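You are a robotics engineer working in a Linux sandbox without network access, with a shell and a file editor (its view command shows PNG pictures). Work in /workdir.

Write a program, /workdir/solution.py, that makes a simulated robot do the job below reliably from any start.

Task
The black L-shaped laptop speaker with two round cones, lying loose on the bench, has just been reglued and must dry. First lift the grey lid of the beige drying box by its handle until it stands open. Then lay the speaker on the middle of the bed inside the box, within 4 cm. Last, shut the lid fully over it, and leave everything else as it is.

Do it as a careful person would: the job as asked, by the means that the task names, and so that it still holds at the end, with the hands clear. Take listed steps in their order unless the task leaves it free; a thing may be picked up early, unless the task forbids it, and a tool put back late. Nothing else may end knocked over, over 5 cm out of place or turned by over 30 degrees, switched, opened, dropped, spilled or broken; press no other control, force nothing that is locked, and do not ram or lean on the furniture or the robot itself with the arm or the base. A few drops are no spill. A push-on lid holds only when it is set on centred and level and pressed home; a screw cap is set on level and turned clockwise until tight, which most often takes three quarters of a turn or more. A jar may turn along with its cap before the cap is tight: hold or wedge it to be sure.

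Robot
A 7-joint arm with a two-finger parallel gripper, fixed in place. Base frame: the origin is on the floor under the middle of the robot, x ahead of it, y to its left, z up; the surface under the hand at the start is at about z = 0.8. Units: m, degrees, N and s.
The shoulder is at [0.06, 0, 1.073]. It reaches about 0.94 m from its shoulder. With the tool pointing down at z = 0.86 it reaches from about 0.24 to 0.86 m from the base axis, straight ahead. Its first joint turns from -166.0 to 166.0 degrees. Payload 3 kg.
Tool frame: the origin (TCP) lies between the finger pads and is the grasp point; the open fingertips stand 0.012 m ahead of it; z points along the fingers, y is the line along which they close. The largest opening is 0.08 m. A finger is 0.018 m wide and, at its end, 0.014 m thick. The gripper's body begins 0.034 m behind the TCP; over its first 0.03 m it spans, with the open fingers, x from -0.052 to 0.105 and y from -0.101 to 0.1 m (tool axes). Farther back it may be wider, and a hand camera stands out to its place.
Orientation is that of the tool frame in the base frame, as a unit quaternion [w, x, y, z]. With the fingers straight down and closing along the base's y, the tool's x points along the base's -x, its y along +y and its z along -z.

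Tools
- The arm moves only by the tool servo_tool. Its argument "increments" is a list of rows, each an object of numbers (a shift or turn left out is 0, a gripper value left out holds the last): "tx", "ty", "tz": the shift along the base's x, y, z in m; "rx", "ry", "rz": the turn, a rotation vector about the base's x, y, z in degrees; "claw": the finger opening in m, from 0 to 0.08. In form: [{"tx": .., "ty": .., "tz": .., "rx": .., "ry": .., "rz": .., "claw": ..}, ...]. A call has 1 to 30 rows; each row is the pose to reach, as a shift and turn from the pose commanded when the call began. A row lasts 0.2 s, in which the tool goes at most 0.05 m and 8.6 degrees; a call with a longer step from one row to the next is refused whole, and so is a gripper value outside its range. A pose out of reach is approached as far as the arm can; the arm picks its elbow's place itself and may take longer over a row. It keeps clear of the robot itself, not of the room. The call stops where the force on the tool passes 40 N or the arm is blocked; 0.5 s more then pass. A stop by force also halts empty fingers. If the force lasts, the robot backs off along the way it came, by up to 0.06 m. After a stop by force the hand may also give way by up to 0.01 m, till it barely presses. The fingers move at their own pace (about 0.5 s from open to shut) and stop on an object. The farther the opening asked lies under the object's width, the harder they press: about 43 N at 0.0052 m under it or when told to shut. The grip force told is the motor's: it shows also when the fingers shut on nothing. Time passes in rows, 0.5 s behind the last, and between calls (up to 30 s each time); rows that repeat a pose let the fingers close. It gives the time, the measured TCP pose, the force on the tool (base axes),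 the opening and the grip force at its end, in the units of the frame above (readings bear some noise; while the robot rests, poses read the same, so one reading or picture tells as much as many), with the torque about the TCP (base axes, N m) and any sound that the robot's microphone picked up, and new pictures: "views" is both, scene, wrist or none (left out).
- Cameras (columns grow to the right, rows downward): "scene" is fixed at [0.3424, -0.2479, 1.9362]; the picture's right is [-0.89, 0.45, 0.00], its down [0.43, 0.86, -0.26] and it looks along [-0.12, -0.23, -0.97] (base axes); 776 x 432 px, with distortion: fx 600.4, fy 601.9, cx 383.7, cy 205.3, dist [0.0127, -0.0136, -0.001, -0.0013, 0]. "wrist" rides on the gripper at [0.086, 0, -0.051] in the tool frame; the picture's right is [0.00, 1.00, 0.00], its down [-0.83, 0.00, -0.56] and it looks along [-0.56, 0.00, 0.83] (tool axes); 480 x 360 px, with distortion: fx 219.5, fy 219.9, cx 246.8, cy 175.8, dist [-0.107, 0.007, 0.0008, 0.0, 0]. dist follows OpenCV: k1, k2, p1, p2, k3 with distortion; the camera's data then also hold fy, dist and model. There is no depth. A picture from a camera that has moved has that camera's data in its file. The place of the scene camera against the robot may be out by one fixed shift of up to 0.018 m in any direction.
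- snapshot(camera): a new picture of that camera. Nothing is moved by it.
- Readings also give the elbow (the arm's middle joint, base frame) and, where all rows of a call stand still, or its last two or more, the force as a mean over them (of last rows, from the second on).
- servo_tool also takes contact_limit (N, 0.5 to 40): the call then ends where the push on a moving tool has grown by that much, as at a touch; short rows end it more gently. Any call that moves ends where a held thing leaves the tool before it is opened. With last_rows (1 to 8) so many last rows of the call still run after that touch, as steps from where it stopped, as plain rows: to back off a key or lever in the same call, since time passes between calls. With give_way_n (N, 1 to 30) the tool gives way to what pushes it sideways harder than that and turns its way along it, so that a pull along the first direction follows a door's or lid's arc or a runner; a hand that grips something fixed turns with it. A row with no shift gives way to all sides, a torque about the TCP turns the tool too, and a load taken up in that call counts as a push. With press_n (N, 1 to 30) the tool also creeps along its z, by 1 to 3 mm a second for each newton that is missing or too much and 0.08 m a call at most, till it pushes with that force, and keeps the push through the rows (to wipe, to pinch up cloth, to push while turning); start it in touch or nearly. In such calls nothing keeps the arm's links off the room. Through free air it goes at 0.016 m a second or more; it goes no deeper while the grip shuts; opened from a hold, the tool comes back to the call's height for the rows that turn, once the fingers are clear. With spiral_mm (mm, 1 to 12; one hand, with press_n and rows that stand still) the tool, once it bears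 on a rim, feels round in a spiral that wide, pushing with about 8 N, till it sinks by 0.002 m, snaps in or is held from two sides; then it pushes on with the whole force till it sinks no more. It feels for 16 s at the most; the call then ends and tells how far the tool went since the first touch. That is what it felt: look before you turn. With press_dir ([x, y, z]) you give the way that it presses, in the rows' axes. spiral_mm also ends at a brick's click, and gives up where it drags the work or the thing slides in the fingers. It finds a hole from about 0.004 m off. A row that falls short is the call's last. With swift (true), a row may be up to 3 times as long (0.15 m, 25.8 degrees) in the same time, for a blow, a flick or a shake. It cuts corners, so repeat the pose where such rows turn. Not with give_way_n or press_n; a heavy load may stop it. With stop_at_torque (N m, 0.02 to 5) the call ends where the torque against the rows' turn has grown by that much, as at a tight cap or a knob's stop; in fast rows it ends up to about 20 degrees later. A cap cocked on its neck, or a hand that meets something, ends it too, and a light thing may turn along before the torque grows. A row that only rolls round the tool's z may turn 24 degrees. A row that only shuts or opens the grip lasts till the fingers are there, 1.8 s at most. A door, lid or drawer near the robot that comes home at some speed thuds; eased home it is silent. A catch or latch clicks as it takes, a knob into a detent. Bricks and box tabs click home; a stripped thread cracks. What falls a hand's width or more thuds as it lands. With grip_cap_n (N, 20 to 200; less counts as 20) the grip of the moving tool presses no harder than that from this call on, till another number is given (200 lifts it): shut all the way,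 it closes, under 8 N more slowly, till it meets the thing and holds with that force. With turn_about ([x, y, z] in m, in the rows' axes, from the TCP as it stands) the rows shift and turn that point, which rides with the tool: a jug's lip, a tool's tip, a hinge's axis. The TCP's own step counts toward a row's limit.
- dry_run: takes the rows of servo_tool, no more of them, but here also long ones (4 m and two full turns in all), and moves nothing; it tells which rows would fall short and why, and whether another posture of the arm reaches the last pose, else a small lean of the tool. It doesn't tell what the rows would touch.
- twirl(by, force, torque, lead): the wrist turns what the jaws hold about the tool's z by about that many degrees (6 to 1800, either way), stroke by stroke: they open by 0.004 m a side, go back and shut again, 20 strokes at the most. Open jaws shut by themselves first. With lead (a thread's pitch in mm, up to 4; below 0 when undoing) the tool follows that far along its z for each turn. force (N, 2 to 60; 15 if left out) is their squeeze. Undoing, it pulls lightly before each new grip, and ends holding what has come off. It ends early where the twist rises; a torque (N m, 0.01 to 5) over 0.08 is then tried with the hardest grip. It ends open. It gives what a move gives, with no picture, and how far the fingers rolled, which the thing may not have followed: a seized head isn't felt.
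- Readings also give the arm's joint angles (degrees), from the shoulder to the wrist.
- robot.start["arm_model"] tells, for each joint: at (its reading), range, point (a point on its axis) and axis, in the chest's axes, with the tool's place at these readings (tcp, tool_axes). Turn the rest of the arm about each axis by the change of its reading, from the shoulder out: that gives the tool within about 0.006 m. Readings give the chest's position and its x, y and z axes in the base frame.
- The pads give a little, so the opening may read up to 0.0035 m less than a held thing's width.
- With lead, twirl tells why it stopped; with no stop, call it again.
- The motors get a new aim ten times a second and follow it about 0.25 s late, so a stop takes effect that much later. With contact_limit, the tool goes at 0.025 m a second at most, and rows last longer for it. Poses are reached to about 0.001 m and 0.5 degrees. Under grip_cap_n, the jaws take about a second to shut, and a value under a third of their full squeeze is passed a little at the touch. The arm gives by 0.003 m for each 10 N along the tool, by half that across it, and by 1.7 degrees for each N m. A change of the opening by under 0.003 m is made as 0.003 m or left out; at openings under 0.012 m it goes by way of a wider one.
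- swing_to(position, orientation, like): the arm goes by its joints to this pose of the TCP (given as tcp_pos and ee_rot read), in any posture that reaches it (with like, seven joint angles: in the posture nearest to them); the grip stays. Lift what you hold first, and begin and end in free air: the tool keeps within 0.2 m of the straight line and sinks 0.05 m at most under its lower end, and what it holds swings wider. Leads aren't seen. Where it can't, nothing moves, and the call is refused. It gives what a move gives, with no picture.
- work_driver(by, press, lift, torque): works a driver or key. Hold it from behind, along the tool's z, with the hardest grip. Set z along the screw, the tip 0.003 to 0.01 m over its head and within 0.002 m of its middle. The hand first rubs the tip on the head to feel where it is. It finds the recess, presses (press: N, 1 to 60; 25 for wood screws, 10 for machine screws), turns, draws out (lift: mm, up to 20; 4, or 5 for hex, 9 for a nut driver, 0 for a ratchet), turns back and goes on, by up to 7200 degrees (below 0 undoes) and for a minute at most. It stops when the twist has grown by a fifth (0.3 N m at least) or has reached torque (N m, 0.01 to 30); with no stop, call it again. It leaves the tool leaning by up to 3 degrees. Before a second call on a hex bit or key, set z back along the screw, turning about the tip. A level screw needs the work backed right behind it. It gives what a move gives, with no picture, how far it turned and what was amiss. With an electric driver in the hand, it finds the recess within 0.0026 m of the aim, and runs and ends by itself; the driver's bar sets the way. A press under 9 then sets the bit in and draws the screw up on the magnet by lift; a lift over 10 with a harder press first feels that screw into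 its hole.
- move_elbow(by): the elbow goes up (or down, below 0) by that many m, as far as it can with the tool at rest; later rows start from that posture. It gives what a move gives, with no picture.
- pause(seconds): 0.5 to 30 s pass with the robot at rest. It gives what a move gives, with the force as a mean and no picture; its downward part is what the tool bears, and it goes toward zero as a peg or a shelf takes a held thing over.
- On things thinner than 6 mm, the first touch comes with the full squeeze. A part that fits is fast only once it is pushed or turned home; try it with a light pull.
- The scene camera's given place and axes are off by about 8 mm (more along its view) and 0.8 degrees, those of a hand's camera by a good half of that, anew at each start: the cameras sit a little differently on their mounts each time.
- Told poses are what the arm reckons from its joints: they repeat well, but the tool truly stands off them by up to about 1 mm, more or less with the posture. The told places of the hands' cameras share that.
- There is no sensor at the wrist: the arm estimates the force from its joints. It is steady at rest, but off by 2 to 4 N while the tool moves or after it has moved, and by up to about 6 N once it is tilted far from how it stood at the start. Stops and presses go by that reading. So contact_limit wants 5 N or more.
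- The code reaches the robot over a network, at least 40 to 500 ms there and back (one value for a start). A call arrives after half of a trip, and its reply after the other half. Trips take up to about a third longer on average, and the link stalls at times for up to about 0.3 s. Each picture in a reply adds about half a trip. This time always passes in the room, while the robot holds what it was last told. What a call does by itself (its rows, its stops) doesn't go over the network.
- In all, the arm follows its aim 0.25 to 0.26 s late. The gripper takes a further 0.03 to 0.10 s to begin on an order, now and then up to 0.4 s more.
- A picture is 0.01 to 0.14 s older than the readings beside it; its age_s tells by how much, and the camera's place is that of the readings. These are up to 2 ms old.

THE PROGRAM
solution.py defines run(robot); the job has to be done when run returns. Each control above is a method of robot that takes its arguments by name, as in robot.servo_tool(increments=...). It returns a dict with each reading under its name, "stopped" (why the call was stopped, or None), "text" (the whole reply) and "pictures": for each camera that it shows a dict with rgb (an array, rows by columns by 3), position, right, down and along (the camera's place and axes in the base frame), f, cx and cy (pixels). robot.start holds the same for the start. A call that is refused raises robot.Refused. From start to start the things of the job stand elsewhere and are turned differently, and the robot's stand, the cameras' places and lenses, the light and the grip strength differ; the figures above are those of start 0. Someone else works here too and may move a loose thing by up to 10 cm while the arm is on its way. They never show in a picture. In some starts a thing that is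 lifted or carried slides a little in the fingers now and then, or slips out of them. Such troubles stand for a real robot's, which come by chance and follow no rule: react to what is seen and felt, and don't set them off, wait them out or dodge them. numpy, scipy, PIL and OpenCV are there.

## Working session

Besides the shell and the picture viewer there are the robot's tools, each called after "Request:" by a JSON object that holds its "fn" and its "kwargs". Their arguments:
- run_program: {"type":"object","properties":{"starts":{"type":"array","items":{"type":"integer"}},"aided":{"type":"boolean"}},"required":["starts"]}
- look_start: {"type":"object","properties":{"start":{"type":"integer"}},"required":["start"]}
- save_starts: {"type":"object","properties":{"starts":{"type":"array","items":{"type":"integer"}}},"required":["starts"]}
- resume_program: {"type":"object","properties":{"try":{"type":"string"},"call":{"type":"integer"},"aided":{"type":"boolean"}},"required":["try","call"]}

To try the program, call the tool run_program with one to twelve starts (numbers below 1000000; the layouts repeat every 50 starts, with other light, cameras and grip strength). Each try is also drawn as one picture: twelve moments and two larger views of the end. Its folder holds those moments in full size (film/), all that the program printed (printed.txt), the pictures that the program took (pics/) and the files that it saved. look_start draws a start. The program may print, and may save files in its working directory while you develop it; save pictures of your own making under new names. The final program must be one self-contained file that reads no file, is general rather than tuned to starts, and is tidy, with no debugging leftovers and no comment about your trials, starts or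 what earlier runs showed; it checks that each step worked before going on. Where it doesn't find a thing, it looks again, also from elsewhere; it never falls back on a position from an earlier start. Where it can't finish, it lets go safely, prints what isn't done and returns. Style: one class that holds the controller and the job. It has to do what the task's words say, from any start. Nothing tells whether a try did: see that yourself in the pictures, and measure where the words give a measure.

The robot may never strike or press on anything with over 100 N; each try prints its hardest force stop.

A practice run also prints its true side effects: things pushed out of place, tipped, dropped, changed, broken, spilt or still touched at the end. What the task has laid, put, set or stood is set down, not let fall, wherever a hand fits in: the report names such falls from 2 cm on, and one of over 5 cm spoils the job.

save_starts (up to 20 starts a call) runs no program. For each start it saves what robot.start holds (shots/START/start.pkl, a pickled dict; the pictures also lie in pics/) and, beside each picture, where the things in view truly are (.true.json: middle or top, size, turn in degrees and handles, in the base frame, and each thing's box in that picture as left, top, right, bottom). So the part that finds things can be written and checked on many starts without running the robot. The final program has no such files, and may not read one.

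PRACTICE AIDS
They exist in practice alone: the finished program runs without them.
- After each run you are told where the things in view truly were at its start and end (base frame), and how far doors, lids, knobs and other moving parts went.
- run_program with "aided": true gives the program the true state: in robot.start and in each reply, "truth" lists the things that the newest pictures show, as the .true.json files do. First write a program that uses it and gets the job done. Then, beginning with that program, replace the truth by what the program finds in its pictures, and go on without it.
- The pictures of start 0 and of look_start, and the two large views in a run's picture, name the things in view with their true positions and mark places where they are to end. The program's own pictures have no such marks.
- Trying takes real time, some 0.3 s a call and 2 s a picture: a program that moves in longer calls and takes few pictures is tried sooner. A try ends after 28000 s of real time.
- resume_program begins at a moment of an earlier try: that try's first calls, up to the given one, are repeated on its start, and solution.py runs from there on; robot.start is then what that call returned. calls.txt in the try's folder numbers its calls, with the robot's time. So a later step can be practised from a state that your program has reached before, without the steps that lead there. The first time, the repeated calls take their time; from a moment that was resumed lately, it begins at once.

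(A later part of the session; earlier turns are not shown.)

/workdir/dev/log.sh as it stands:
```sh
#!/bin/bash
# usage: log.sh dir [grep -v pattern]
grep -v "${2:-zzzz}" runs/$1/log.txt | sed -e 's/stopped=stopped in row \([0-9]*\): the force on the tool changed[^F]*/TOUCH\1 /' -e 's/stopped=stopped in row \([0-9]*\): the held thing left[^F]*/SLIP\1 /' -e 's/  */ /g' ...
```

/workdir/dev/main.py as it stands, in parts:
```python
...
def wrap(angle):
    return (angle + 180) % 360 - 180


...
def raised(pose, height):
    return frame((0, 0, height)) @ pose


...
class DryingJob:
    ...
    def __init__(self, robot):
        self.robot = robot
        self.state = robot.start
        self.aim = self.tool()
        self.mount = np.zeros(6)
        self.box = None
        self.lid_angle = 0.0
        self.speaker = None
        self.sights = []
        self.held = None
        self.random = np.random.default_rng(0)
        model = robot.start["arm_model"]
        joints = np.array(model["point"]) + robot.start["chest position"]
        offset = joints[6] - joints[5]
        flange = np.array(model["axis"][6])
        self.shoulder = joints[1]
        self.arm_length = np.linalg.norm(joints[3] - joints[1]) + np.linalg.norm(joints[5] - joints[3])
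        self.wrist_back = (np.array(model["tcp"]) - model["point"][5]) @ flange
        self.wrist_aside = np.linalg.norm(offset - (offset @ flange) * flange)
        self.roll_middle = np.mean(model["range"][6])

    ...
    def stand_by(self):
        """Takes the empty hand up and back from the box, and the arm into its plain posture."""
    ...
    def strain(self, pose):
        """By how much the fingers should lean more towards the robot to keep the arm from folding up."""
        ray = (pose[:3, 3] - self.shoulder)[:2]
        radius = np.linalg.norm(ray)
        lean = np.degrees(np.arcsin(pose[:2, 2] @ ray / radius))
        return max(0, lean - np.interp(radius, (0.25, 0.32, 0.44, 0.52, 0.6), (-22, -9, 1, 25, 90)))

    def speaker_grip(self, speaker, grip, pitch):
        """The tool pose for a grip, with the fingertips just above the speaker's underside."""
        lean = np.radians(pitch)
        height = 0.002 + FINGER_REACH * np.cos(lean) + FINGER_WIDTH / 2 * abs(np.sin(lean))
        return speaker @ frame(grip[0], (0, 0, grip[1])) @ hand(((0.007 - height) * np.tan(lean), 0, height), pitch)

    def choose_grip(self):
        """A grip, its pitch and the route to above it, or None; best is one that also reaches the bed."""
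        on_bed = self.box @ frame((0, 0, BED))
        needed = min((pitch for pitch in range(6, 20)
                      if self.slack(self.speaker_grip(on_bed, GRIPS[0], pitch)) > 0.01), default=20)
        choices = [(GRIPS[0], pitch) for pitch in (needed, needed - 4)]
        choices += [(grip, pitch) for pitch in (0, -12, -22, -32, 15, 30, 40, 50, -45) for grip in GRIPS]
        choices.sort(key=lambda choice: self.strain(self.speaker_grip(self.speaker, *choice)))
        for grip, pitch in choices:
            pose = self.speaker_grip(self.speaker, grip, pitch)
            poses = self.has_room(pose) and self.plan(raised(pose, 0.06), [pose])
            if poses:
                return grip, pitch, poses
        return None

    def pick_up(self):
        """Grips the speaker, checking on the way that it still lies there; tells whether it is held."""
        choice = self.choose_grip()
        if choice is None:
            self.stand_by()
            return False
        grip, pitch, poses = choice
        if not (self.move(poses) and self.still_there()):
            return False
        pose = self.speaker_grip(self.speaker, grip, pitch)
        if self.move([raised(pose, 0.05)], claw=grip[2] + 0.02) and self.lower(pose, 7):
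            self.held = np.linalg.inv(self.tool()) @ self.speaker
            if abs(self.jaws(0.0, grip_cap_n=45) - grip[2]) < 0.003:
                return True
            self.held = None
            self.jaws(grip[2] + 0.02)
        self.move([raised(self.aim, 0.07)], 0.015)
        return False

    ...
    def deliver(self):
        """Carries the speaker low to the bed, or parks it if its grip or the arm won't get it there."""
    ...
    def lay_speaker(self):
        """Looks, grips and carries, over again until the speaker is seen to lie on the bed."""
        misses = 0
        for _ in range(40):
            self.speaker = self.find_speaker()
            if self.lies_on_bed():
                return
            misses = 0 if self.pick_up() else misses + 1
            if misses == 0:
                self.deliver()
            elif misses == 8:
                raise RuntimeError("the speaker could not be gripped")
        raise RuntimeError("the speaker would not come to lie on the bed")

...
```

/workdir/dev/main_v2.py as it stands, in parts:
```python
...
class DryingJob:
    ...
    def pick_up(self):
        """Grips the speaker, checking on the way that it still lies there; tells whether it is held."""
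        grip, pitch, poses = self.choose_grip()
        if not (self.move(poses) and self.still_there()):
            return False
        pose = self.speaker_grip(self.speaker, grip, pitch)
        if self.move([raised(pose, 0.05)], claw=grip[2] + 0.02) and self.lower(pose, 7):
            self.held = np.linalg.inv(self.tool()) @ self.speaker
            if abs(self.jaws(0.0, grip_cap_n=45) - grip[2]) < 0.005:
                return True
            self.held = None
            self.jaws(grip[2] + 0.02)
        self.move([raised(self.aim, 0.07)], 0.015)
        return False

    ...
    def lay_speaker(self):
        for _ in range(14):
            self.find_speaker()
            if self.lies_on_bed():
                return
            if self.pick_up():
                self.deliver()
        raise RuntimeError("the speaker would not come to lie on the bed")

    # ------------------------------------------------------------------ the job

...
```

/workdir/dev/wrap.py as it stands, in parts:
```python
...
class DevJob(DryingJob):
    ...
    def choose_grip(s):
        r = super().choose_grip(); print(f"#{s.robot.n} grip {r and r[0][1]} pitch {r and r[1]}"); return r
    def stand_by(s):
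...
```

```bash
cd /workdir && for s in 105 123 112; do echo "== $s"; dev/log.sh 019_start$s "lid True\|look_on_b\|<genexpr>\|still_\|stand_by" | sed 's/ q=.*//' | cut -c1-150 ; done
```

```text
== 105
#18 survey True coarse err [-0.1 -5. 0. ] [0. 0. 0.] fine err [0.8 0.6 0. ] [0. 0. 0.1] mount [ 0.0013 0.0019 -0.0002 -0.2039 0.2684 0.6092]
#47 t=104.7 FOUND at [-0.63 -0.04 0.001] [ -0. 1. -11.] err [ 1.5 -0.9 1.7] [-0.3 0.5 0.4] 0
#48 grip 89.5 pitch -12
#55 PARK from 0.631
#57 set_down (0.803,) open 0.0421
#64 t=131.7 FOUND at [-0.279 -0. 0.001] [-0. -0. -0.] err [ 0.4 -0.4 -1. ] [-0.1 -0.1 0.9] 0
#65 grip -6.8 pitch 20
Not done: laying the speaker on the bed, shutting the lid (test).
#78 set_down () open 0.0371
 #79 servo_tool t=151.3 TOUCH11 F=[-0.4, 0.4, 1.7] p=[0.8561, 0.3347, 0.8511]
 #79 move short: err [-14.4 -0.9 -34.8] [-0. 0. 0.]
 #80 servo_tool t=152.7 TOUCH4 F=[-1.6, -0.3, 1.9] p=[0.8566, 0.3361, 0.8512]
 #80 move short: err [-14.8 0.6 -34.8] [-0.2 -0.3 -0. ]
END t 160.4 calls 85
== 123
#22 survey True coarse err [5.2 5. 0. ] [ 0. 0. -0.] fine err [0.4 0.6 0. ] [0. 0. 0.1] mount [-0.0025 -0.0004 0.0037 0.1229 0.0169 -0.0797]
#51 t=126.5 FOUND at [-0.587 -0.151 -0. ] [ -0. 0. -67.] err [-0.5 -0.9 0.1] [-0.1 0.1 0.1] 0
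#52 grip 89.5 pitch -22
#59 PARK from 0.588
#61 set_down (0.803,) open 0.0421
#69 t=154.9 FOUND at [-0.279 0.001 0.001] [ 0. -0. -0.] err [ 0.1 -0.9 -1.1] [ 0. -0.2 0.9] 0
#70 grip -6.8 pitch 20
Not done: laying the speaker on the bed, shutting the lid (test).
#83 set_down () open 0.0373
 #84 servo_tool t=174.2 TOUCH11 F=[0.7, 2.4, 0.6] p=[0.1859, -0.8546, 0.8515]
 #84 move short: err [-14.5 0.3 -34.4] [-0.1 -0.3 0. ]
 #85 servo_tool t=175.4 TOUCH3 F=[1.0, 2.1, 2.0] p=[0.1864, -0.8543, 0.8516]
 #85 move short: err [-14.2 0.7 -34.6] [ 0.2 -0.1 -0.1]
END t 182.8 calls 90
== 112
#14 survey True coarse err [-6.7 -7. 0. ] [ 0. 0. -3.] fine err [0. 0.4 0. ] [ 0. 0. -0.] mount [ 0.0026 0.0014 0.0026 -0.1018 0.2423 0.0575]
#43 t=98.6 FOUND at [-0.601 -0.095 0.001] [ 0. -0. 155.] err [-0.2 -2.9 1.6] [-0.3 -0.2 -0.1] 0
#44 grip -6.8 pitch 13
 #48 servo_tool t=112.6 TOUCH11 F=[1.3, -0.5, 0.6] p=[-0.0069, -0.42, 0.8247]
 #48 move short: err [-2.4 0.2 -9.5] [-0.1 0. -0. ]
#54 t=124.7 FOUND at [-0.597 -0.17 0. ] [ -0. -0. 150.] err [ 0. -1.1 0.6] [-0.3 0.1 0.4] 0
#55 grip -6.8 pitch 13
Not done: laying the speaker on the bed, shutting the lid (test).
#68 set_down () open 0.0375
 #69 servo_tool t=156.4 TOUCH10 F=[1.0, -0.6, -0.1] p=[0.4903, -0.7225, 0.8511]
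 #69 move short: err [ -9.6 0.6 -35.5] [ 0. -0.1 0.2]
 #70 servo_tool t=157.8 TOUCH3 F=[0.8, -0.4, -0.2] p=[0.4894, -0.7223, 0.8511]
 #70 move short: err [ -8.9 0. -35.7] [-0.1 -0.3 0.1]
END t 166.7 calls 75
```

```bash
cd /workdir && python - <<'E'
p='/workdir/dev/main.py'; s=open(p).read()
def rep(a,b,n=1):
    global s
    assert s.count(a)==n,(a,s.count(a)); s=s.replace(a,b)
rep('''        self.held = None
        self.random =''','''        self.held = None
        self.tried = []
        self.random =''')
rep('''        """A grip, its pitch and the route to above it, or None; best is one that also reaches the bed."""
''','''        """A grip, its pitch and the route to above it; all are None if the speaker is out of reach.

        Best is an easy grip that also reaches onto the bed; one that has missed twice gives way to others.
        """
''')
rep('''        choices.sort(key=lambda choice: self.strain(self.speaker_grip(self.speaker, *choice)))
''','''        choices.sort(key=lambda choice: (self.tried.count(choice[0]) // 2,
                                         self.strain(self.speaker_grip(self.speaker, *choice))))
''')
rep('''                return grip, pitch, poses
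        return None
''','''                return grip, pitch, poses
        return None, None, None
''')
rep('''        choice = self.choose_grip()
        if choice is None:
            self.stand_by()
            return False
        grip, pitch, poses = choice
''','''        grip, pitch, poses = self.choose_grip()
        self.tried.append(grip)
        if grip is None:
            self.stand_by()
            return False
''')
rep('''        misses = 0
        for _ in range(40):''','''        for _ in range(40):''')
rep('''            misses = 0 if self.pick_up() else misses + 1
            if misses == 0:
                self.deliver()
            elif misses == 8:
''','''            if self.pick_up():
                self.tried.clear()
                self.deliver()
            elif len(self.tried) == 12:
''')
open(p,'w').write(s)
p='/workdir/dev/wrap.py'; s=open(p).read()
rep('''{r and r[0][1]} pitch {r and r[1]}''','''{r[0] and r[0][1]} pitch {r[1]}''')
open(p,'w').write(s)
E
cat dev/main.py dev/wrap.py > solution.py; cat >> solution.py <<'E'
_l = DevJob.lower
def l(s, pose, force):
    s.fake = getattr(s, "fake", 0) + 1
    if force == 7 and s.fake <= 5: _l(s, raised(pose, 0.012), force); return False
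    return _l(s, pose, force)
DevJob.lower = l
E
```

```text
(no output)
```

Request:
{"fn": "run_program", "kwargs": {"starts": [119,107], "aided": true}}

```text
start 119: the program ran to its end; ended at 255 s after 159 calls; force stops 0; side effects: none; picture: runs/020_start119/film.png
truly, at the start (base frame, m): glue drying box lid middle [0.878, 0.12, 0.866], turned to -0.0 degrees (shut 0.0, open 100.0); left-channel speaker middle [0.38, 0.201, 0.805], turned -85.0 degrees; glue drying box bed top [0.88, 0.12, 0.836], turned -90.0 degrees; right-hand laptop fan middle [0.37, -0.171, 0.804], turned -90.0 degrees; right-hand fan wheel middle [0.37, -0.17, 0.804], turned to -0.0 degrees (shut 0.0, open 360.0); screw tray middle [0.55, -0.155, 0.804], turned -90.0 degrees; battery link middle [0.574, -0.189, 0.804], turned -82.0 degrees
truly, at the end (base frame, m): glue drying box lid middle [0.878, 0.12, 0.866], turned to -0.0 degrees (shut 0.0, open 100.0); glue drying box bed top [0.879, 0.12, 0.836], turned -90.0 degrees; bottom cover middle [0.601, 0.15, 0.802], turned -88.0 degrees; fault note middle [0.61, 0.27, 0.802], turned -82.0 degrees; screw tray middle [0.55, -0.155, 0.804], turned -90.0 degrees; right-hand laptop fan middle [0.37, -0.171, 0.804], turned -90.0 degrees; right-hand fan wheel middle [0.37, -0.17, 0.804], turned to -0.0 degrees (shut 0.0, open 360.0); index card middle [0.54, 0.415, 0.801], turned 0.0 degrees; rubber stamp middle [0.645, 0.385, 0.833], turned -90.0 degrees; star driver middle [0.775, -0.095, 0.872], turned -90.0 degrees; glue drying box power key middle [0.795, 0.223, 0.836], slid to -0.0 (shut 0.0, open 0.002); battery link middle [0.574, -0.189, 0.804], turned -82.0 degrees; five point driver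 middle [0.775, -0.131, 0.872], turned -90.0 degrees
truly, parts that move: glue drying box lid turns from 0 (shut) to 100 (open) degrees: -0 at the start, -0 to 98 on the way, -0 at the end; right-hand fan wheel turns from 0 (shut) to 360 (open) degrees: -0 at the start, -0 to -0 on the way, -0 at the end; glue drying box power key slides from 0 (shut) to 2 (open) mm: -0 at the start, -0 to -0 on the way, -0 at the end; desk lamp switch slides from 0 (shut) to 2 (open) mm: -0 at the start, -0 to -0 on the way, -0 at the end
Done: the speaker lies 0.002 m from the middle of the bed, and the lid is shut.
END t 254.7 calls 159

start 107: the program ran to its end; ended at 239 s after 158 calls; force stops 0; side effects: none; picture: runs/020_start107/film.png
truly, at the start (base frame, m): glue drying box lid middle [0.847, -0.394, 0.866], turned to -0.0 degrees (shut 0.0, open 100.0); left-channel speaker middle [0.362, 0.015, 0.805], turned -141.0 degrees; glue drying box bed top [0.848, -0.395, 0.836], turned -135.0 degrees; right-hand fan wheel middle [0.283, -0.24, 0.804], turned to -0.0 degrees (shut 0.0, open 360.0); right-hand laptop fan middle [0.282, -0.241, 0.804], turned -135.0 degrees; screw tray middle [0.421, -0.357, 0.804], turned -135.0 degrees; battery link middle [0.414, -0.398, 0.804], turned -127.0 degrees
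truly, at the end (base frame, m): glue drying box lid middle [0.847, -0.394, 0.866], turned to -0.0 degrees (shut 0.0, open 100.0); glue drying box bed top [0.848, -0.395, 0.836], turned -135.0 degrees; bottom cover middle [0.673, -0.177, 0.802], turned -133.0 degrees; fault note middle [0.764, -0.099, 0.802], turned -127.0 degrees; screw tray middle [0.421, -0.357, 0.804], turned -135.0 degrees; right-hand laptop fan middle [0.282, -0.241, 0.804], turned -135.0 degrees; right-hand fan wheel middle [0.283, -0.24, 0.804], turned to -0.0 degrees (shut 0.0, open 360.0); index card middle [0.817, 0.053, 0.801], turned -45.0 degrees; rubber stamp middle [0.87, -0.042, 0.833], turned -135.0 degrees; star driver middle [0.623, -0.473, 0.872], turned -135.0 degrees; glue drying box power key middle [0.861, -0.263, 0.836], slid to -0.0 (shut 0.0, open 0.002); battery link middle [0.414, -0.398, 0.804], turned -127.0 degrees; five point driver middle [0.597, -0.499, 0.872], turned -135.0 degrees
truly, parts that move: glue drying box lid turns from 0 (shut) to 100 (open) degrees: -0 at the start, -0 to 96.4 on the way, -0 at the end; right-hand fan wheel turns from 0 (shut) to 360 (open) degrees: -0 at the start, -0 to -0 on the way, -0 at the end; glue drying box power key slides from 0 (shut) to 2 (open) mm: -0 at the start, -0 to -0 on the way, -0 at the end; desk lamp switch slides from 0 (shut) to 2 (open) mm: -0 at the start, -0 to -0 on the way, -0 at the end
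Done: the speaker lies 0.005 m from the middle of the bed, and the lid is shut.
END t 238.9 calls 158
```

```bash
cd /workdir && for s in 119 107; do echo "== $s"; dev/log.sh 020_start$s "lid True\|look_on_b\|<genexpr>\|still_\|stand_by\|FOUND" | cut -c1-170 ; done
```

```text
== 119
#10 survey True coarse err [-19.9 -15.1 0. ] [0. 0. 0.] fine err [-0.7 1.3 0. ] [ 0. 0. -0.1] mount [ 0.0033 0.0013 0.0011 -0.1146 0.4002 0.1571]
#40 grip -6.8 pitch -12
#51 grip -6.8 pitch -12
#62 grip 89.5 pitch -12
#72 grip 89.5 pitch -12
#82 grip 86.8 pitch -22
#92 grip 86.8 pitch -22
 #96 servo_tool t=162.3 TOUCH15 F=[-1.7, 1.6, 0.6] p=[0.3899, 0.1364, 0.8151] q=[-30.6, 14.3, 54.7, 152.6, -51.1, 42.0, -21.7]
 #96 move short: err [ 0.2 0.3 -0.2] [-0.2 -0.1 0.1] q=[-30.6, 14.3, 54.7, 152.6, -51.1, 42.0, -21.7]
#99 PARK from 0.502 q=[-34.8, 5.2, 61.0, 154.6, -38.7, 40.4, -31.3]
#101 set_down (0.803,) open 0.0272 q=[-28.8, 32.6, 41.6, 119.1, -54.8, 57.1, -37.5]
#110 grip -6.8 pitch 6
#125 set_down (0.8360000000000001,) open 0.0372 q=[-2.7, 61.6, 24.5, 53.8, -26.6, 62.6, 24.7]
#137 ONBOX 0.62 at [ 0.001 -0.002 0.035] [ 0. -1. 1.] err [-0.1 0.6 -0.2] [ 0.2 -0.8 0.3] 0 true [ 0.001 -0.002 0.036]
Done: the speaker lies 0.002 m from the middle of the bed, and the lid is shut.
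END t 254.7 calls 159
== 107
#10 survey True coarse err [-6.6 15.5 0. ] [0. 0. 3.] fine err [0. 0.9 0. ] [0. 0. 0.] mount [ 0.0032 -0.0051 -0.0025 0.0605 -0.2122 -0.637 ]
#40 grip 89.5 pitch -22
#50 grip 89.5 pitch -22
#60 grip -6.8 pitch -32
#70 grip -6.8 pitch -32
#80 grip 86.8 pitch -32
#90 grip 86.8 pitch -32
#97 PARK from 0.635 q=[-39.0, -5.7, 42.7, 164.0, -18.1, 48.4, -17.4]
#99 set_down (0.803,) open 0.0273 q=[-41.6, 40.4, 28.6, 99.4, -47.2, 71.6, -31.6]
#107 grip -6.8 pitch 20
#122 set_down (0.8360000000000001,) open 0.0369 q=[-30.2, 68.8, 15.3, 42.8, -30.8, 50.4, 38.3]
 #123 servo_tool t=191.1 TOUCH14 F=[1.5, 0.2, -0.7] p=[0.845, -0.3686, 0.853] q=[-29.5, 73.4, 14.3, 39.9, -30.6, 48.5, 38.3]
 #123 move short: err [-1.4 -0.6 -2.5] [-0.2 -0. 0.1] q=[-29.5, 73.4, 14.3, 39.9, -30.6, 48.5, 38.3]
#132 ONBOX 0.57 at [ 0.005 -0.002 0.035] [ 1. -2. 1.] err [ 0.7 -0.9 -0.5] [ 0.8 -2.4 0.6] 0 true [ 0.004 -0.001 0.036]
Done: the speaker lies 0.005 m from the middle of the bed, and the lid is shut.
END t 238.9 calls 158
```

```bash
cd /workdir && wc dev/main.py && sed -n 1,330p dev/main.py
```

```text
  902  5485 46225 dev/main.py
"""Open the drying box, lay the laptop speaker on its bed and shut the lid again.

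Things are found by matching painted templates in top views, and then measured by fitting their
outlines to the edges in the wrist camera's pictures. Poses are 4 x 4 matrices; units are m and
degrees.
"""
from contextlib import suppress

import cv2
import numpy as np
from scipy.ndimage import gaussian_filter1d, map_coordinates
from scipy.optimize import least_squares
from scipy.spatial.transform import Rotation

BENCH = 0.8


def rectangle(x0, x1, y0, y1):
    return np.array([(x0, y0), (x1, y0), (x1, y1), (x0, y1)])


def disc(x, y, radius):
    angles = np.linspace(0, 2 * np.pi, 16, endpoint=False)
    return np.column_stack([x + radius * np.cos(angles), y + radius * np.sin(angles)])


# The box's frame: on the bench under the middle of the bed, x towards the hinge, z up.
# A shape is (outline, lower height, upper height, whether it is darker than what surrounds it).
PANEL = (rectangle(-0.110, -0.0594, -0.1197, 0.1197), 0.0356, 0.0356, True)
DISPLAY = (rectangle(-0.0984, -0.072, 0.0119, 0.0825), 0.0362, 0.0362, False)
LID = (rectangle(-0.0535, 0.0529, -0.1226, 0.1226), 0.062, 0.0666, True)
LID_INSIDE = (LID[0], 0.062, 0.062, True)
HINGE = np.array([0.054, 0.0, 0.067])
BAR = np.array([-0.040, 0.0, 0.094])
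BED, RIM = 0.036, 0.062
# The height over x that the hand has to clear, and how far the box's surroundings reach towards -x.
PROFILE = np.transpose([(-0.122, 0.005), (-0.118, BED), (-0.064, BED), (-0.060, RIM)])
BOX_ZONE = 0.18
STAND_BY = (-0.42, 0, 0.27)

# The speaker's frame: under its middle, with its block towards -x and its tail towards +y.
# Its outline is a list of corners (x, y, height of the side's lower edge from there on).
SPEAKER_EDGES = np.array([
    (-35.8, 37.9, 0.9), (-36.2, 4.5, 5.0), (-35.5, 0.9, 5.3), (-6.7, -3.4, 5.3), (-8.4, -89.3, 5.0),
    (16.8, -93.0, 6.2), (20.3, -55.4, 6.8), (34.8, -57.3, 7.2), (34.8, -34.4, 6.1), (33.7, -12.0, 6.0),
    (29.3, -11.0, 6.0), (31.4, -1.0, 3.5), (32.8, 16.0, 7.1), (31.3, 54.9, 7.1), (29.0, 94.6, 4.0),
    (19.2, 90.4, 4.6), (22.4, 75.5, 4.4), (24.1, 32.1, 1.3)]) / 1000
SPEAKER = (SPEAKER_EDGES[:, :2], SPEAKER_EDGES[:, 2], 0.0106, True)
RING = (0.012, -0.025)
SPEAKER_FACE = [(SPEAKER[0], (45,) * 3), (disc(*RING, 0.015), (70,) * 3), (disc(*RING, 0.0105), (38,) * 3),
                (disc(0.0058, -0.0705, 0.0115), (32,) * 3), (rectangle(-0.001, 0.005, -0.0075, -0.001), (90,) * 3)]

# A grip is (where on the speaker, the heading of the hand, the width between the fingers): across
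# the block, the far cone or the ring, each either way round. Only the first also fits into the box.
GRIPS = [((-0.0215, 0.0177, 0), -6.8, 0.0372), ((-0.0215, 0.0177, 0), 173.2, 0.0372),
         ((0.0055, -0.0700, 0), 86.8, 0.0269), ((0.0055, -0.0700, 0), -93.2, 0.0269),
         ((0.0137, -0.0330, 0), 89.5, 0.0420), ((0.0137, -0.0330, 0), -90.5, 0.0420)]

# The speaker's way to the bed, as (x, z) in the box's frame, and the ways it may come to rest
# in or on the box, as (x, z, lean).
APPROACH = [(-0.28, 0.025), (-0.19, 0.025)]
CLIMB = [(-0.155, 0.052), (-0.095, 0.076), (0, 0.076)]
ON_BED = (0, BED)
RESTS = [(0, BED, 0), (-0.017, 0.048, 23), (-0.096, BED, 0), (-0.16, 0.003, 0),
         (0.025, 0.05, -25), (-0.07, 0.052, -28), (-0.135, 0.022, -40), (-0.185, 0.003, 0)]

# A template is a list of layers (height, painted polygons); the first polygon bounds the layer.
BOX_TEMPLATE = [
    (0.036, [(rectangle(-0.116, -0.057, -0.126, 0.126), (150, 143, 122)),
             (PANEL[0], (38, 38, 40)), (DISPLAY[0], (122, 140, 122)),
             (disc(-0.085, 0.103, 0.013), (140, 45, 40)), (disc(-0.085, 0.103, 0.007), (40, 40, 40))]),
    (0.066, [(rectangle(-0.050, 0.072, -0.145, 0.145), (150, 150, 148)), (LID[0], (58, 68, 80))])]

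FINGER_REACH, FINGER_WIDTH, FINGER_THICKNESS = 0.012, 0.018, 0.014
HAND_FACE = np.array([(x, y, -0.034) for x in np.linspace(-0.052, 0.105, 40) for y in (-0.05, 0.05)])
WIDE_OPEN = 0.08


def frame(shift=(0, 0, 0), turn=(0, 0, 0)):
    """The pose with this shift and this rotation vector, or a stack of such poses."""
    rotation = Rotation.from_rotvec(np.array(turn, float), degrees=True).as_matrix()
    pose = np.zeros(rotation.shape[:-2] + (4, 4))
    pose[..., :3, :3], pose[..., :3, 3], pose[..., 3, 3] = rotation, shift, 1
    return pose


def carry(pose, points):
    return np.asarray(points) @ pose[:3, :3].T + pose[:3, 3]


def rotation_vector(matrix):
    return Rotation.from_matrix(matrix[:3, :3]).as_rotvec(degrees=True)


def heading(vector):
    return np.degrees(np.arctan2(vector[1], vector[0]))


def wrap(angle):
    return (angle + 180) % 360 - 180


def hand(place, pitch=0.0, roll=0.0, yaw=0.0):
    """A tool pose: fingers down and leaning towards +x by pitch, the camera behind at roll 0."""
    return frame(place, (0, 0, yaw)) @ frame(turn=(0, 180 - pitch, 0)) @ frame(turn=(0, 0, roll))


def backed(pose, distance):
    return pose @ frame((0, 0, -distance))


def raised(pose, height):
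    return frame((0, 0, height)) @ pose


def lid_frame(angle):
    """Takes points of the shut lid to where they are at this angle, in the box's frame."""
    return frame(HINGE, (0, angle, 0)) @ frame(-HINGE)


def span(first, last, step):
    return np.linspace(first, last, int(np.ceil(abs(last - first) / step)) + 1)


def sample(image, spots):
    return cv2.remap(image, spots.astype(np.float32), None, cv2.INTER_LINEAR)


def silhouette(shape, eye):
    """Points on a shape's outline as seen from eye, with tangents and normals to the bright side."""
    corners, lows, high, dark = shape
    points, tangents, normals = [], [], []
    for start, end, low in zip(corners, np.roll(corners, -1, axis=0), np.broadcast_to(lows, len(corners))):
        length = np.linalg.norm(end - start)
        if length < 0.008:
            continue
        along = (end - start) / length
        outward = np.array([along[1], -along[0]])
        side_seen = (eye[:2] - start) @ outward > 0
        height = low if side_seen == (eye[2] > high) else high
        for distance in span(0.004, length - 0.004, max(0.003, length / 20)):
            points.append([*(start + distance * along), height])
            tangents.append([*along, 0])
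            normals.append([*(outward if dark else -outward), 0])
    return np.array(points), np.array(tangents), np.array(normals)


class DryingJob:
    """The controller, the measuring and the three steps of the job."""

    def __init__(self, robot):
        self.robot = robot
        self.state = robot.start
        self.aim = self.tool()
        self.mount = np.zeros(6)
        self.box = None
        self.lid_angle = 0.0
        self.speaker = None
        self.sights = []
        self.held = None
        self.tried = []
        self.random = np.random.default_rng(0)
        model = robot.start["arm_model"]
        joints = np.array(model["point"]) + robot.start["chest position"]
        offset = joints[6] - joints[5]
        flange = np.array(model["axis"][6])
        self.shoulder = joints[1]
        self.arm_length = np.linalg.norm(joints[3] - joints[1]) + np.linalg.norm(joints[5] - joints[3])
        self.wrist_back = (np.array(model["tcp"]) - model["point"][5]) @ flange
        self.wrist_aside = np.linalg.norm(offset - (offset @ flange) * flange)
        self.roll_middle = np.mean(model["range"][6])

    # ------------------------------------------------------------------ moving

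    def tool(self):
        w, x, y, z = self.state["ee_rot"]
        return frame(self.state["tcp_pos"], Rotation.from_quat([x, y, z, w]).as_rotvec(degrees=True))

    def slack(self, pose):
        """How much farther the arm could stretch with the tool at this pose."""
        ray = pose[:3, 3] - self.shoulder
        along = ray @ pose[:3, 2]
        across = np.sqrt(ray @ ray - along ** 2)
        return self.arm_length - np.hypot(along - self.wrist_back, across - self.wrist_aside)

    def row(self, pose):
        values = [*(pose[:3, 3] - self.aim[:3, 3]), *rotation_vector(pose @ np.linalg.inv(self.aim))]
        return dict(zip(("tx", "ty", "tz", "rx", "ry", "rz"), map(float, values)))

    def in_reach(self, poses):
        reply = self.robot.dry_run(increments=[self.row(pose) for pose in poses])
        return "would fall short" not in reply

    def move(self, poses, step=0.04, claw=None, **options):
        """Passes through the poses in rows of at most step; tells whether the tool got there."""
        path, last = [], self.aim
        for pose in poses:
            shift, turn = pose[:3, 3] - last[:3, 3], rotation_vector(pose @ np.linalg.inv(last))
            count = int(max(np.linalg.norm(shift) / step, np.linalg.norm(turn) / min(8, 300 * step))) + 1
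            for part in np.arange(1, count + 1) / count:
                between = frame(turn=part * turn) @ last
                between[:3, 3] = last[:3, 3] + part * shift
                path.append(between)
            last = pose
        path.append(last)
        grip = {} if claw is None else {"claw": claw}
        for first in range(0, len(path), 30):
            part = path[first:first + 30]
            self.state = self.robot.servo_tool(increments=[self.row(pose) | grip for pose in part], **options)
            error = np.linalg.inv(part[-1]) @ self.tool()
            shift, turn = error[:3, 3], rotation_vector(error)
            if self.state["stopped"] or np.linalg.norm(shift) > 0.005 or np.linalg.norm(turn) > 3:
                self.aim = self.tool()
                return False
            self.aim = part[-1] @ frame(0.3 * shift, 0.3 * turn)
        return True

    def jaws(self, opening, **options):
        self.state = self.robot.servo_tool(increments=[{"claw": opening}] * 3, **options)
        return self.state["opening"]

    def route(self, start, goal, other_way=False):
        """Poses round the robot from start to goal, turning the way that suits the last joint."""
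        rays = [pose[:3, 3] - self.shoulder for pose in (start, goal)]
        bearings = [heading(ray) for ray in rays]
        radii = [np.hypot(*ray[:2]) for ray in rays]
        rolls = [wrap(bearing - heading(-pose[:3, 0]) - self.roll_middle)
                 for bearing, pose in zip(bearings, (start, goal))]
        swing = wrap(bearings[1] - bearings[0])
        spin = swing - (rolls[1] - rolls[0])
        if other_way:
            spin -= np.copysign(360, spin)
        lean = rotation_vector(frame(turn=(0, 0, -spin)) @ goal @ np.linalg.inv(start))
        count = int(max(abs(spin) / 45, abs(swing) / 20)) + 1
        poses = []
        for part in np.arange(1, count + 1) / count:
            pose = frame(turn=(0, 0, part * spin)) @ frame(turn=part * lean) @ start
            ray = (np.interp(part, (0, 1), radii), 0, rays[0][2] + part * (rays[1][2] - rays[0][2]))
            pose[:3, 3] = carry(frame(self.shoulder, (0, 0, bearings[0] + part * swing)), ray)
            poses.append(pose)
        return poses

    def plan(self, goal, then=()):
        """The route from here to goal on which the arm can also go on through then, or None."""
        for other_way in (False, True):
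            poses = self.route(self.aim, goal, other_way)
            if self.in_reach(poses + list(then)):
                return poses
        return None

    def travel(self, goal, **options):
        poses = self.plan(goal)
        return poses is not None and self.move(poses, **options)

    def stand_by(self):
        """Takes the empty hand up and back from the box, and the arm into its plain posture."""
        goal, above = self.box @ hand(STAND_BY), self.aim.copy()
        above[:3, 3] = goal[:3, 3]
        self.move([above])
        joints = self.state["joint angles"]
        bearing = heading(goal[:3, 3] - self.shoulder)
        if self.aim[2, 3] > BENCH + 0.15 and max(abs(joints[0] - bearing), abs(joints[4])) > 40:
            x, y, z, w = Rotation.from_matrix(goal[:3, :3]).as_quat().tolist()
            plain = [float(bearing), -15, 0, 120, 0, 75, float(self.roll_middle)]
            with suppress(self.robot.Refused):
                self.state = self.robot.swing_to(
                    position=goal[:3, 3].tolist(), orientation=[w, x, y, z], like=plain)
                self.aim = self.tool()

    # ------------------------------------------------------------------ seeing

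    def view(self, camera, reply=None):
        """A picture with its camera's pose, taken now unless a reply is given."""
        picture = (reply or self.robot.snapshot(camera=camera))["pictures"][camera]
        axes = np.column_stack([picture["right"], picture["down"], picture["along"]])
        rgb = np.asarray(picture["rgb"], np.float32)
        return {"rgb": rgb, "grey": rgb.mean(axis=2), "on_hand": camera == "wrist",
                "pose": frame(picture["position"], rotation_vector(axes)),
                "focal": np.array([picture["f"], picture.get("fy", picture["f"])]),
                "centre": np.array([picture["cx"], picture["cy"]]),
                "dist": np.array(picture.get("dist", np.zeros(5))),
                "tool": self.tool(), "opening": self.state["opening"]}

    def camera(self, view, mount=None):
        """The camera's pose; that of the wrist camera is corrected for how it sits on its mount."""
        mount = self.mount if mount is None else mount
        return view["pose"] @ frame(mount[:3], mount[3:]) if view["on_hand"] else view["pose"]

    @staticmethod
    def pixels(view, camera, points):
        local = carry(np.linalg.inv(camera), points)
        x, y = np.moveaxis(local[..., :2] / np.maximum(local[..., 2:], 1e-3), -1, 0)
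        k1, k2, p1, p2, k3 = view["dist"]
        r2 = x * x + y * y
        near = np.minimum(r2, 3.5)
        scale = 1 + near * (k1 + near * (k2 + near * k3))
        bent = np.stack([x * scale + 2 * p1 * x * y + p2 * (near + 2 * x * x) * (r2 < 3.5),
                         y * scale + 2 * p2 * x * y + p1 * (near + 2 * y * y) * (r2 < 3.5)], axis=-1)
        return bent * view["focal"] + view["centre"]

    def shown(self, view, camera, points):
        """Which points lie in the picture and are not behind the fingers or the gripper's body."""
        spots = self.pixels(view, camera, points)
        inside = np.all((spots > 5) & (spots < np.array(view["grey"].shape[::-1]) - 6), axis=-1)
        inside &= (points - camera[:3, 3]) @ camera[:3, 2] > 0.02
        if not view["on_hand"]:
            return inside
        to_tool = np.linalg.inv(view["tool"])
        eye, local = carry(to_tool, camera[:3, 3]), carry(to_tool, points)
        for face in (FINGER_WIDTH / 2 + 0.002, -FINGER_WIDTH / 2):
            part = (eye[0] - face) / np.maximum(eye[0] - local[..., 0], 1e-6)
            crossing = eye + part[..., None] * (local - eye)
            aside, ahead = np.abs(crossing[..., 1]) - view["opening"] / 2, crossing[..., 2]
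            finger = (ahead < FINGER_REACH + 0.002) & (aside > -0.002) & (aside < 0.021 - 0.3 * ahead)
            inside &= ~((part < 1) & (finger | (ahead < -0.028)))
        return inside

    def top_view(self, view, centre, half, cell, height):
        """The plane at this height as an array over base x and y, plain where it is out of sight."""
        ticks = np.arange(-half, half, cell)
        x, y = np.meshgrid(centre[0] + ticks, centre[1] + ticks, indexing="ij")
        points = np.stack([x, y, np.full_like(x, height)], axis=-1)
        camera = self.camera(view)
        blur = max(0.3, 0.4 * cell * view["focal"][0] / (camera[2, 3] - height))
        image = sample(cv2.GaussianBlur(view["rgb"], (0, 0), blur), self.pixels(view, camera, points))
        image[~self.shown(view, camera, points)] = np.median(view["rgb"].reshape(-1, 3)[::7], axis=0)
        return image

    @staticmethod
    def paint(polygons, yaw, cell):
```

```bash
cd /workdir && sed -n 330,640p dev/main.py
```

```text
    def paint(polygons, yaw, cell):
        """A template layer turned by yaw, and its mask, both centred on the thing's origin."""
        fine = 4
        size = 2 * int(np.linalg.norm(polygons[0][0], axis=1).max() / cell + 1) + 1
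        canvas = np.zeros((size * fine, size * fine, 4), np.uint8)
        for corners, colour in polygons:
            spots = corners @ frame(turn=(0, 0, yaw))[:2, :2].T / cell * fine + (size * fine - 1) / 2
            cv2.fillPoly(canvas, [np.round(spots[:, ::-1]).astype(np.int32)], (*colour, 255))
        canvas = cv2.resize(canvas.astype(np.float32), (size, size), interpolation=cv2.INTER_AREA)
        return canvas[..., :3], (canvas[..., 3] > 254).astype(np.float32)

    def match(self, view, template, centre, half, cell, yaws, level=BENCH):
        """The best places for a template round centre, as (score, pose), best first."""
        images = [self.top_view(view, centre, half, cell, level + height) for height, _ in template]
        sums = []
        for yaw in yaws:
            total = 0
            for image, (_, polygons) in zip(images, template):
                colours, mask = self.paint(polygons, yaw, cell)
                count = mask.sum()
                colours = (colours - (colours * mask[..., None]).sum((0, 1)) / count) * mask[..., None]
                product = sum(cv2.filter2D(image[..., k], -1, colours[..., k]) for k in range(3))
                variance = cv2.filter2D((image ** 2).sum(axis=2), -1, mask)
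                variance -= (cv2.filter2D(image, -1, mask) ** 2).sum(axis=2) / count
                total += product / np.sqrt((np.maximum(variance, 0) + 150 * count) * (colours ** 2).sum())
            sums.append(total / len(template))
        scores, turns = np.max(sums, axis=0), np.argmax(sums, axis=0)
        places, apart = [], int(0.06 / cell)
        for _ in range(3):
            i, j = np.unravel_index(scores.argmax(), scores.shape)
            place = (centre[0] - half + i * cell, centre[1] - half + j * cell, level)
            places.append((float(scores[i, j]), frame(place, (0, 0, yaws[turns[i, j]]))))
            scores[max(i - apart, 0):i + apart, max(j - apart, 0):j + apart] = -1
        return places

    def outline(self, view, camera, shape, pose):
        """Points on a shape's outline, their places in the picture and the way to its bright side."""
        points, tangents, normals = silhouette(shape, carry(np.linalg.inv(pose), camera[:3, 3]))
        spots, ahead, bright = (self.pixels(view, camera, carry(pose, points + 1e-4 * way))
                                for way in (0, tangents, normals))
        across = (ahead - spots)[:, ::-1] * (-1, 1) / (np.linalg.norm(ahead - spots, axis=1, keepdims=True) + 1e-9)
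        return points, spots, across * np.sign(np.sum(across * (bright - spots), axis=1, keepdims=True))

    def edges(self, view, camera, shape, pose, width):
        """Seeks a shape's outline within width pixels of where the pose puts it.

        Gives the outline's points that are in sight, their places and normals in the picture,
        how far along each normal the strongest edge lies, and that edge's strength.
        """
        outline = self.outline(view, camera, shape, pose)
        keep = self.shown(view, camera, carry(pose, outline[0]))
        points, spots, across = (values[keep] for values in outline)
        along = across[:, ::-1] * (-1, 1)
        offsets = np.arange(-width - 0.5, width + 0.6, 0.25)
        lines = spots[:, None] + across[:, None] * offsets[:, None]
        profile = sum(map_coordinates(view["grey"], (lines + side * along[:, None]).T[::-1], order=1,
                                      mode="nearest").T for side in (-1.5, 0, 1.5)) / 3
        slope = gaussian_filter1d(profile[:, 4:] - profile[:, :-4], 1.5, axis=1)
        peak = np.clip(slope.argmax(axis=1), 1, slope.shape[1] - 2)
        before, top, after = (slope[np.arange(len(peak)), peak + k] for k in (-1, 0, 1))
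        nudge = np.clip((before - after) / (2 * (before - 2 * top + after) - 1e-9), -1, 1)
        return points, spots, across, offsets[2:-2][peak] + 0.25 * nudge, top

    def fit(self, views, model, spread, widths):
        """Fits a model's outlines to the pictures' edges, seeking within each of widths in turn.

        model(values) gives the camera's mount and a list of (shape, pose); the values are about
        0 +- spread. Gives the values and, for each view and shape, the share of outline found.
        """
        values = np.zeros(len(spread))

        def misfit(values):
            mount, parts = model(values)
            cameras = [self.camera(view, mount) for view in views]
            gaps = [np.sum((self.pixels(views[i], cameras[i], carry(parts[j][1], points)) - spots) * across, axis=1)
                    for i, j, points, spots, across in marks]
            return np.concatenate(gaps + [0.3 * values / spread])

        shares = np.zeros((len(views), len(model(values)[1])))
        for turn, width in enumerate([*widths, 2]):
            mount, parts = model(values)
            marks = []
            for i, view in enumerate(views):
                for j, part in enumerate(parts):
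                    points, spots, across, offset, strength = self.edges(view, self.camera(view, mount), *part, width)
                    good = (strength > 3) & (np.abs(offset) < width - 0.2)
                    marks.append((i, j, points[good], (spots + across * offset[:, None])[good], across[good]))
                    shares[i, j] = np.sum(good & (np.abs(offset) < 1.5)) / max(len(good), 20)
            if turn < len(widths):
                values = least_squares(misfit, values, loss="cauchy", f_scale=max(0.4, width / 4),
                                       x_scale=spread, max_nfev=10).x
        return values, shares

    # ------------------------------------------------------------------ the box

    def box_parts(self, box, angle):
        return [(PANEL, box), (DISPLAY, box), (LID, box @ lid_frame(angle))]

    def find_box(self):
        """Finds the box in the scene camera's picture, or else from the hand, and measures it."""
        bearing = heading(self.aim[:3, 3] - self.shoulder)
        for swing in (None, 0, -45, 45, -90, 90):
            if swing is None:
                views, needed = [self.view("scene", self.robot.start)], 0.6
            else:
                self.travel(frame(self.shoulder, (0, 0, bearing + swing)) @ hand((0.42, 0, 0.08), 10))
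                views, needed = [self.view("scene"), self.view("wrist")], 0.5
            for view in views:
                for score, box in self.match(view, BOX_TEMPLATE, self.shoulder, 1.15, 0.005, np.arange(0, 360, 6)):
                    facing = (box[:3, 3] - self.shoulder) @ box[:3, 0] > 0.4
                    near = self.slack(box @ hand(BAR, 40, -90)) > 0
                    if score > needed and facing and near and self.survey_box(box):
                        return
        raise RuntimeError("the drying box was not found")

    def survey_box(self, box):
        """Looks at the box from several sides, and fits its pose and the wrist camera's mount."""
        if not self.travel(box @ hand(STAND_BY), claw=WIDE_OPEN):
            return False
        self.move([box @ hand((-0.2, -0.02, 0.24))])
        view = self.view("wrist")
        yaws = heading(box[:3, 0]) + np.arange(-30, 31, 2)
        score, found = self.match(view, BOX_TEMPLATE, box[:3, 3], 0.3, 0.003, yaws)[0]
        if score > 0.5:
            views = [view]
            for pose in (hand((-0.10, 0, 0.17), 8), hand((-0.16, -0.03, 0.16), 0, -45),
                         hand((-0.09, 0, 0.17), 35, -90)):
                self.move([found @ pose])
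                views.append(self.view("wrist"))

            def model(values):
                return values[3:], self.box_parts(found @ frame((*values[:2], 0), (0, 0, values[2])), 0)

            spread = np.array([0.01, 0.01, 2] + [0.005] * 3 + [0.6] * 3)
            values, shares = self.fit(views, model, spread, (30, 20, 12, 8, 5, 3, 2))
            if shares[:, :2].min() > 0.6:
                self.mount, self.box = values[3:], model(values)[1][0][1]
                return True
        self.move([box @ hand(STAND_BY)])
        return False

    def measure_box(self, views):
        """Updates the box's pose and the lid's angle from pictures; tells whether both showed."""
        def body(values):
            return self.mount, self.box_parts(start @ frame((*values[:2], 0), (0, 0, values[2])), 0)[:2]

        def lid(values):
            return self.mount, [(LID, self.box @ lid_frame(rough + values[0]))]

        def support(angle):
            pose = self.box @ lid_frame(angle)
            return sum(weight * np.clip(self.edges(view, self.camera(view), shape, pose, 1)[4], 0, 20).sum()
                       for view in views for shape, weight in ((LID, 2), (LID_INSIDE, 1)))

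        start, spread = self.box, np.array([0.01, 0.01, 2])
        values, shares = self.fit(views, body, spread, (6, 4, 2))
        if shares.mean(axis=0).min() < 0.6:
            yaws = heading(start[:3, 0]) + np.arange(-40, 41, 2)
            start = self.match(views[-1], BOX_TEMPLATE[:1], start[:3, 3], 0.3, 0.003, yaws, start[2, 3])[0][1]
            values, shares = self.fit(views, body, spread, (8, 6, 4, 2))
            if shares.mean(axis=0).min() < 0.6:
                return False
        self.box = body(values)[1][0][1]
        rough = max(range(103), key=support)
        values, shares = self.fit(views, lid, np.array([3.0]), (2, 2))
        self.lid_angle = rough + values[0]
        return shares.max() > 0.5

    def look_at_box(self):
        """Measures the box and its lid; a lid that is not where it should be gets a second look."""
        expected, views = self.lid_angle, []
        poses = [hand((-0.07, -0.02, 0.20), 22, -90), hand((-0.17, -0.02, 0.13), 35, -90)]
        for pose in poses[::-1 if 30 < expected < 75 else 1] + [hand((-0.19, -0.03, 0.23), 5, -45)]:
            if self.travel(self.box @ pose, claw=WIDE_OPEN):
                views.append(self.view("wrist"))
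                if self.measure_box(views) and (len(views) > 1 or abs(self.lid_angle - expected) < 5):
                    return self.lid_angle
        raise RuntimeError("the box and its lid could not be made out")

    # ------------------------------------------------------------------ the lid

    def at_lid(self, angle, point, pitch, ahead, above):
        """The tool pose, jaws one above the other, with a point of the lid so far ahead and above."""
        pose = hand(carry(lid_frame(angle), point), pitch, -90)
        return self.box @ pose @ frame((0, above, -ahead))

    def grip_pose(self, angle):
        return self.at_lid(angle, BAR, 40, 0.004, 0)

    def hook_pose(self, angle, play=0.0):
        """The upper finger is through the handle and bears on the bar with its back."""
        pitch = min(40, 90 - angle + np.interp(angle, (50, 75), (0, 15)))
        return self.at_lid(angle, BAR, pitch, 0.004, WIDE_OPEN / 2 + 0.020 + play)

    def push_pose(self, angle):
        """The upper fingertip bears on the lid's inner face, near its edge."""
        return self.at_lid(angle, (BAR[0], 0, LID[1]), 50, FINGER_REACH, WIDE_OPEN / 2 + FINGER_THICKNESS - 0.001)

    def pull_pose(self, angle):
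        """The upper pad lies over the lid's edge."""
        pitch = np.interp(angle, (40, 90), (45, 52))
        return self.at_lid(angle, (LID[0][0, 0], 0, LID[2]), pitch, FINGER_REACH - 0.011, WIDE_OPEN / 2)

    def widest(self, pose_at, limit):
        """The largest lid angle up to limit at which the arm still reaches pose_at(angle)."""
        return max((angle for angle in range(50, limit + 1) if self.slack(pose_at(angle)) > 0.005), default=50)

    def swing_lid(self, pose_at, start, end):
        self.lid_angle = end
        self.move([pose_at(angle) for angle in span(start, end, 2)], 0.006)

    def swing_by_handle(self, start, end):
        """Grips the handle's bar, turns the lid from start to end and lets go."""
        grip = self.grip_pose(start)
        if self.move([backed(grip, 0.04)], claw=0.022 if start < 20 else 0.016):
            if self.move([grip], 0.008, contact_limit=8) and self.jaws(0.0, grip_cap_n=20) > 0.004:
                self.swing_lid(self.grip_pose, start, end)
            self.jaws(0.022 if end < 20 else 0.014)
        self.move([backed(self.aim, 0.05)], 0.012)

    def lift_by_hook(self, start, end):
        """Puts one finger through the handle and raises the lid with it."""
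        hook = self.hook_pose(start, 0.0035)
        if self.move([backed(hook, 0.045)]) and self.move([hook], 0.008, contact_limit=8):
            self.swing_lid(self.hook_pose, start, end)
        self.move([backed(self.aim, 0.05)], 0.012)

    def push_open(self, start, end):
        if self.move([self.push_pose(start - 20)]):
            self.swing_lid(self.push_pose, start - 10, end)
        self.move([backed(self.aim, 0.05)], 0.012)

    def pull_forward(self, start, end):
        """Reaches over the lid's edge and draws it down to where the handle can be gripped."""
        pull = self.pull_pose(start)
        over = raised(pull, 0.03)
        if self.move([backed(over, 0.05), over]) and self.move([pull], 0.008):
            self.swing_lid(self.pull_pose, start, end)
        self.move([backed(self.aim, 0.05)], 0.012)

    def open_lid(self):
        """Raises the lid by its handle as far as the arm can, and then eases it wide open."""
        hooked = self.widest(self.hook_pose, 92)
        wide = min(self.widest(self.pull_pose, 100) - 2, self.widest(self.push_pose, 98))
        for _ in range(8):
            angle = self.look_at_box()
            if angle < 46:
                self.swing_by_handle(angle, 51)
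            elif angle < hooked - 8:
                self.lift_by_hook(angle, hooked)
            elif angle < wide - 3:
                self.push_open(angle, wide)
            else:
                return
        if self.look_at_box() < 75:
            raise RuntimeError("the lid would not stand open")

    def shut_lid(self):
        for _ in range(7):
            angle = self.look_at_box()
            if angle > 50:
                self.pull_forward(angle, 44)
            elif angle > 0.8:
                self.swing_by_handle(angle, -1.5)
            else:
                return
        raise RuntimeError("the lid would not shut")

    # ------------------------------------------------------------------ the speaker

    def clarity(self, view, poses, reach):
        """For each pose, how well the speaker's outline and ring part dark from bright there."""
        camera = self.camera(view)
        points, _, across = self.outline(view, camera, SPEAKER, poses[0])
        ring, body = (np.insert(disc(*RING, radius), 2, SPEAKER[2], axis=1) for radius in (0.0135, 0.018))
        sides = np.array([[*points, *body], [*points, *ring]])
        sides = sides[:, None] @ poses[:, :3, :3].swapaxes(1, 2) + poses[:, None, :3, 3]
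        spots = self.pixels(view, camera, sides)
        step = reach * view["focal"][0] / np.linalg.norm(poses[0, :3, 3] - camera[:3, 3]) * across
        spots[:, :, :len(points)] += np.array([-step, step])[:, None]
        dark, bright = (sample(view["grey"], side) + 10 for side in spots)
        marks = np.clip(np.log(bright / dark) / 0.4, -1, 1)
        seen = self.shown(view, camera, sides[1])
        return (np.sum(marks * seen, axis=1) + 0.4 * (seen[0].sum() - seen.sum(axis=1))) / max(seen[0].sum(), 40)

    def likeness(self, view, poses, reach):
        """For each pose, how well the picture there correlates with the speaker's top face."""
        cell = 0.001
        colours, mask = self.paint(SPEAKER_FACE, 0, cell)
        shades = cv2.GaussianBlur(colours[..., 0] - 45 * mask, (0, 0), 0.4 * reach / cell)
        cells = np.argwhere(cv2.erode(mask, np.ones((7, 7))))
        cells = cells[np.all(cells % np.where(np.abs(shades[(*cells.T,)]) > 2, 2, 4)[:, None] == 0, axis=1)]
        points = np.insert((cells - len(mask) // 2) * cell, 2, SPEAKER[2], axis=1)
        camera = self.camera(view)
        spots = self.pixels(view, camera, points @ poses[:, :3, :3].swapaxes(1, 2) + poses[:, None, :3, 3])
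        blur = 0.4 * reach * view["focal"][0] / np.linalg.norm(poses[0, :3, 3] - camera[:3, 3])
        found = sample(cv2.GaussianBlur(view["grey"], (0, 0), blur), spots)
        found = np.minimum(found, 2 * np.median(found, axis=1, keepdims=True))
        expected = shades[(*cells.T,)] - shades[(*cells.T,)].mean()
        return found @ expected / len(expected) / expected.std() / (found.std(axis=1) + 1)

    def measure_speaker(self, views, pose, spread):
        """Seeks the speaker within about spread of a pose; gives the best pose and its score.

        Lying free it is turned about its ring; held, it is turned about the fingers and in their axes.
        """
        if self.held is None:
            pivot, measures = frame((*RING, SPEAKER[2])), (self.clarity, self.likeness)
        else:
            pivot, measures = np.linalg.inv(self.held), (self.clarity,)
        best = np.zeros((1, 6))
```

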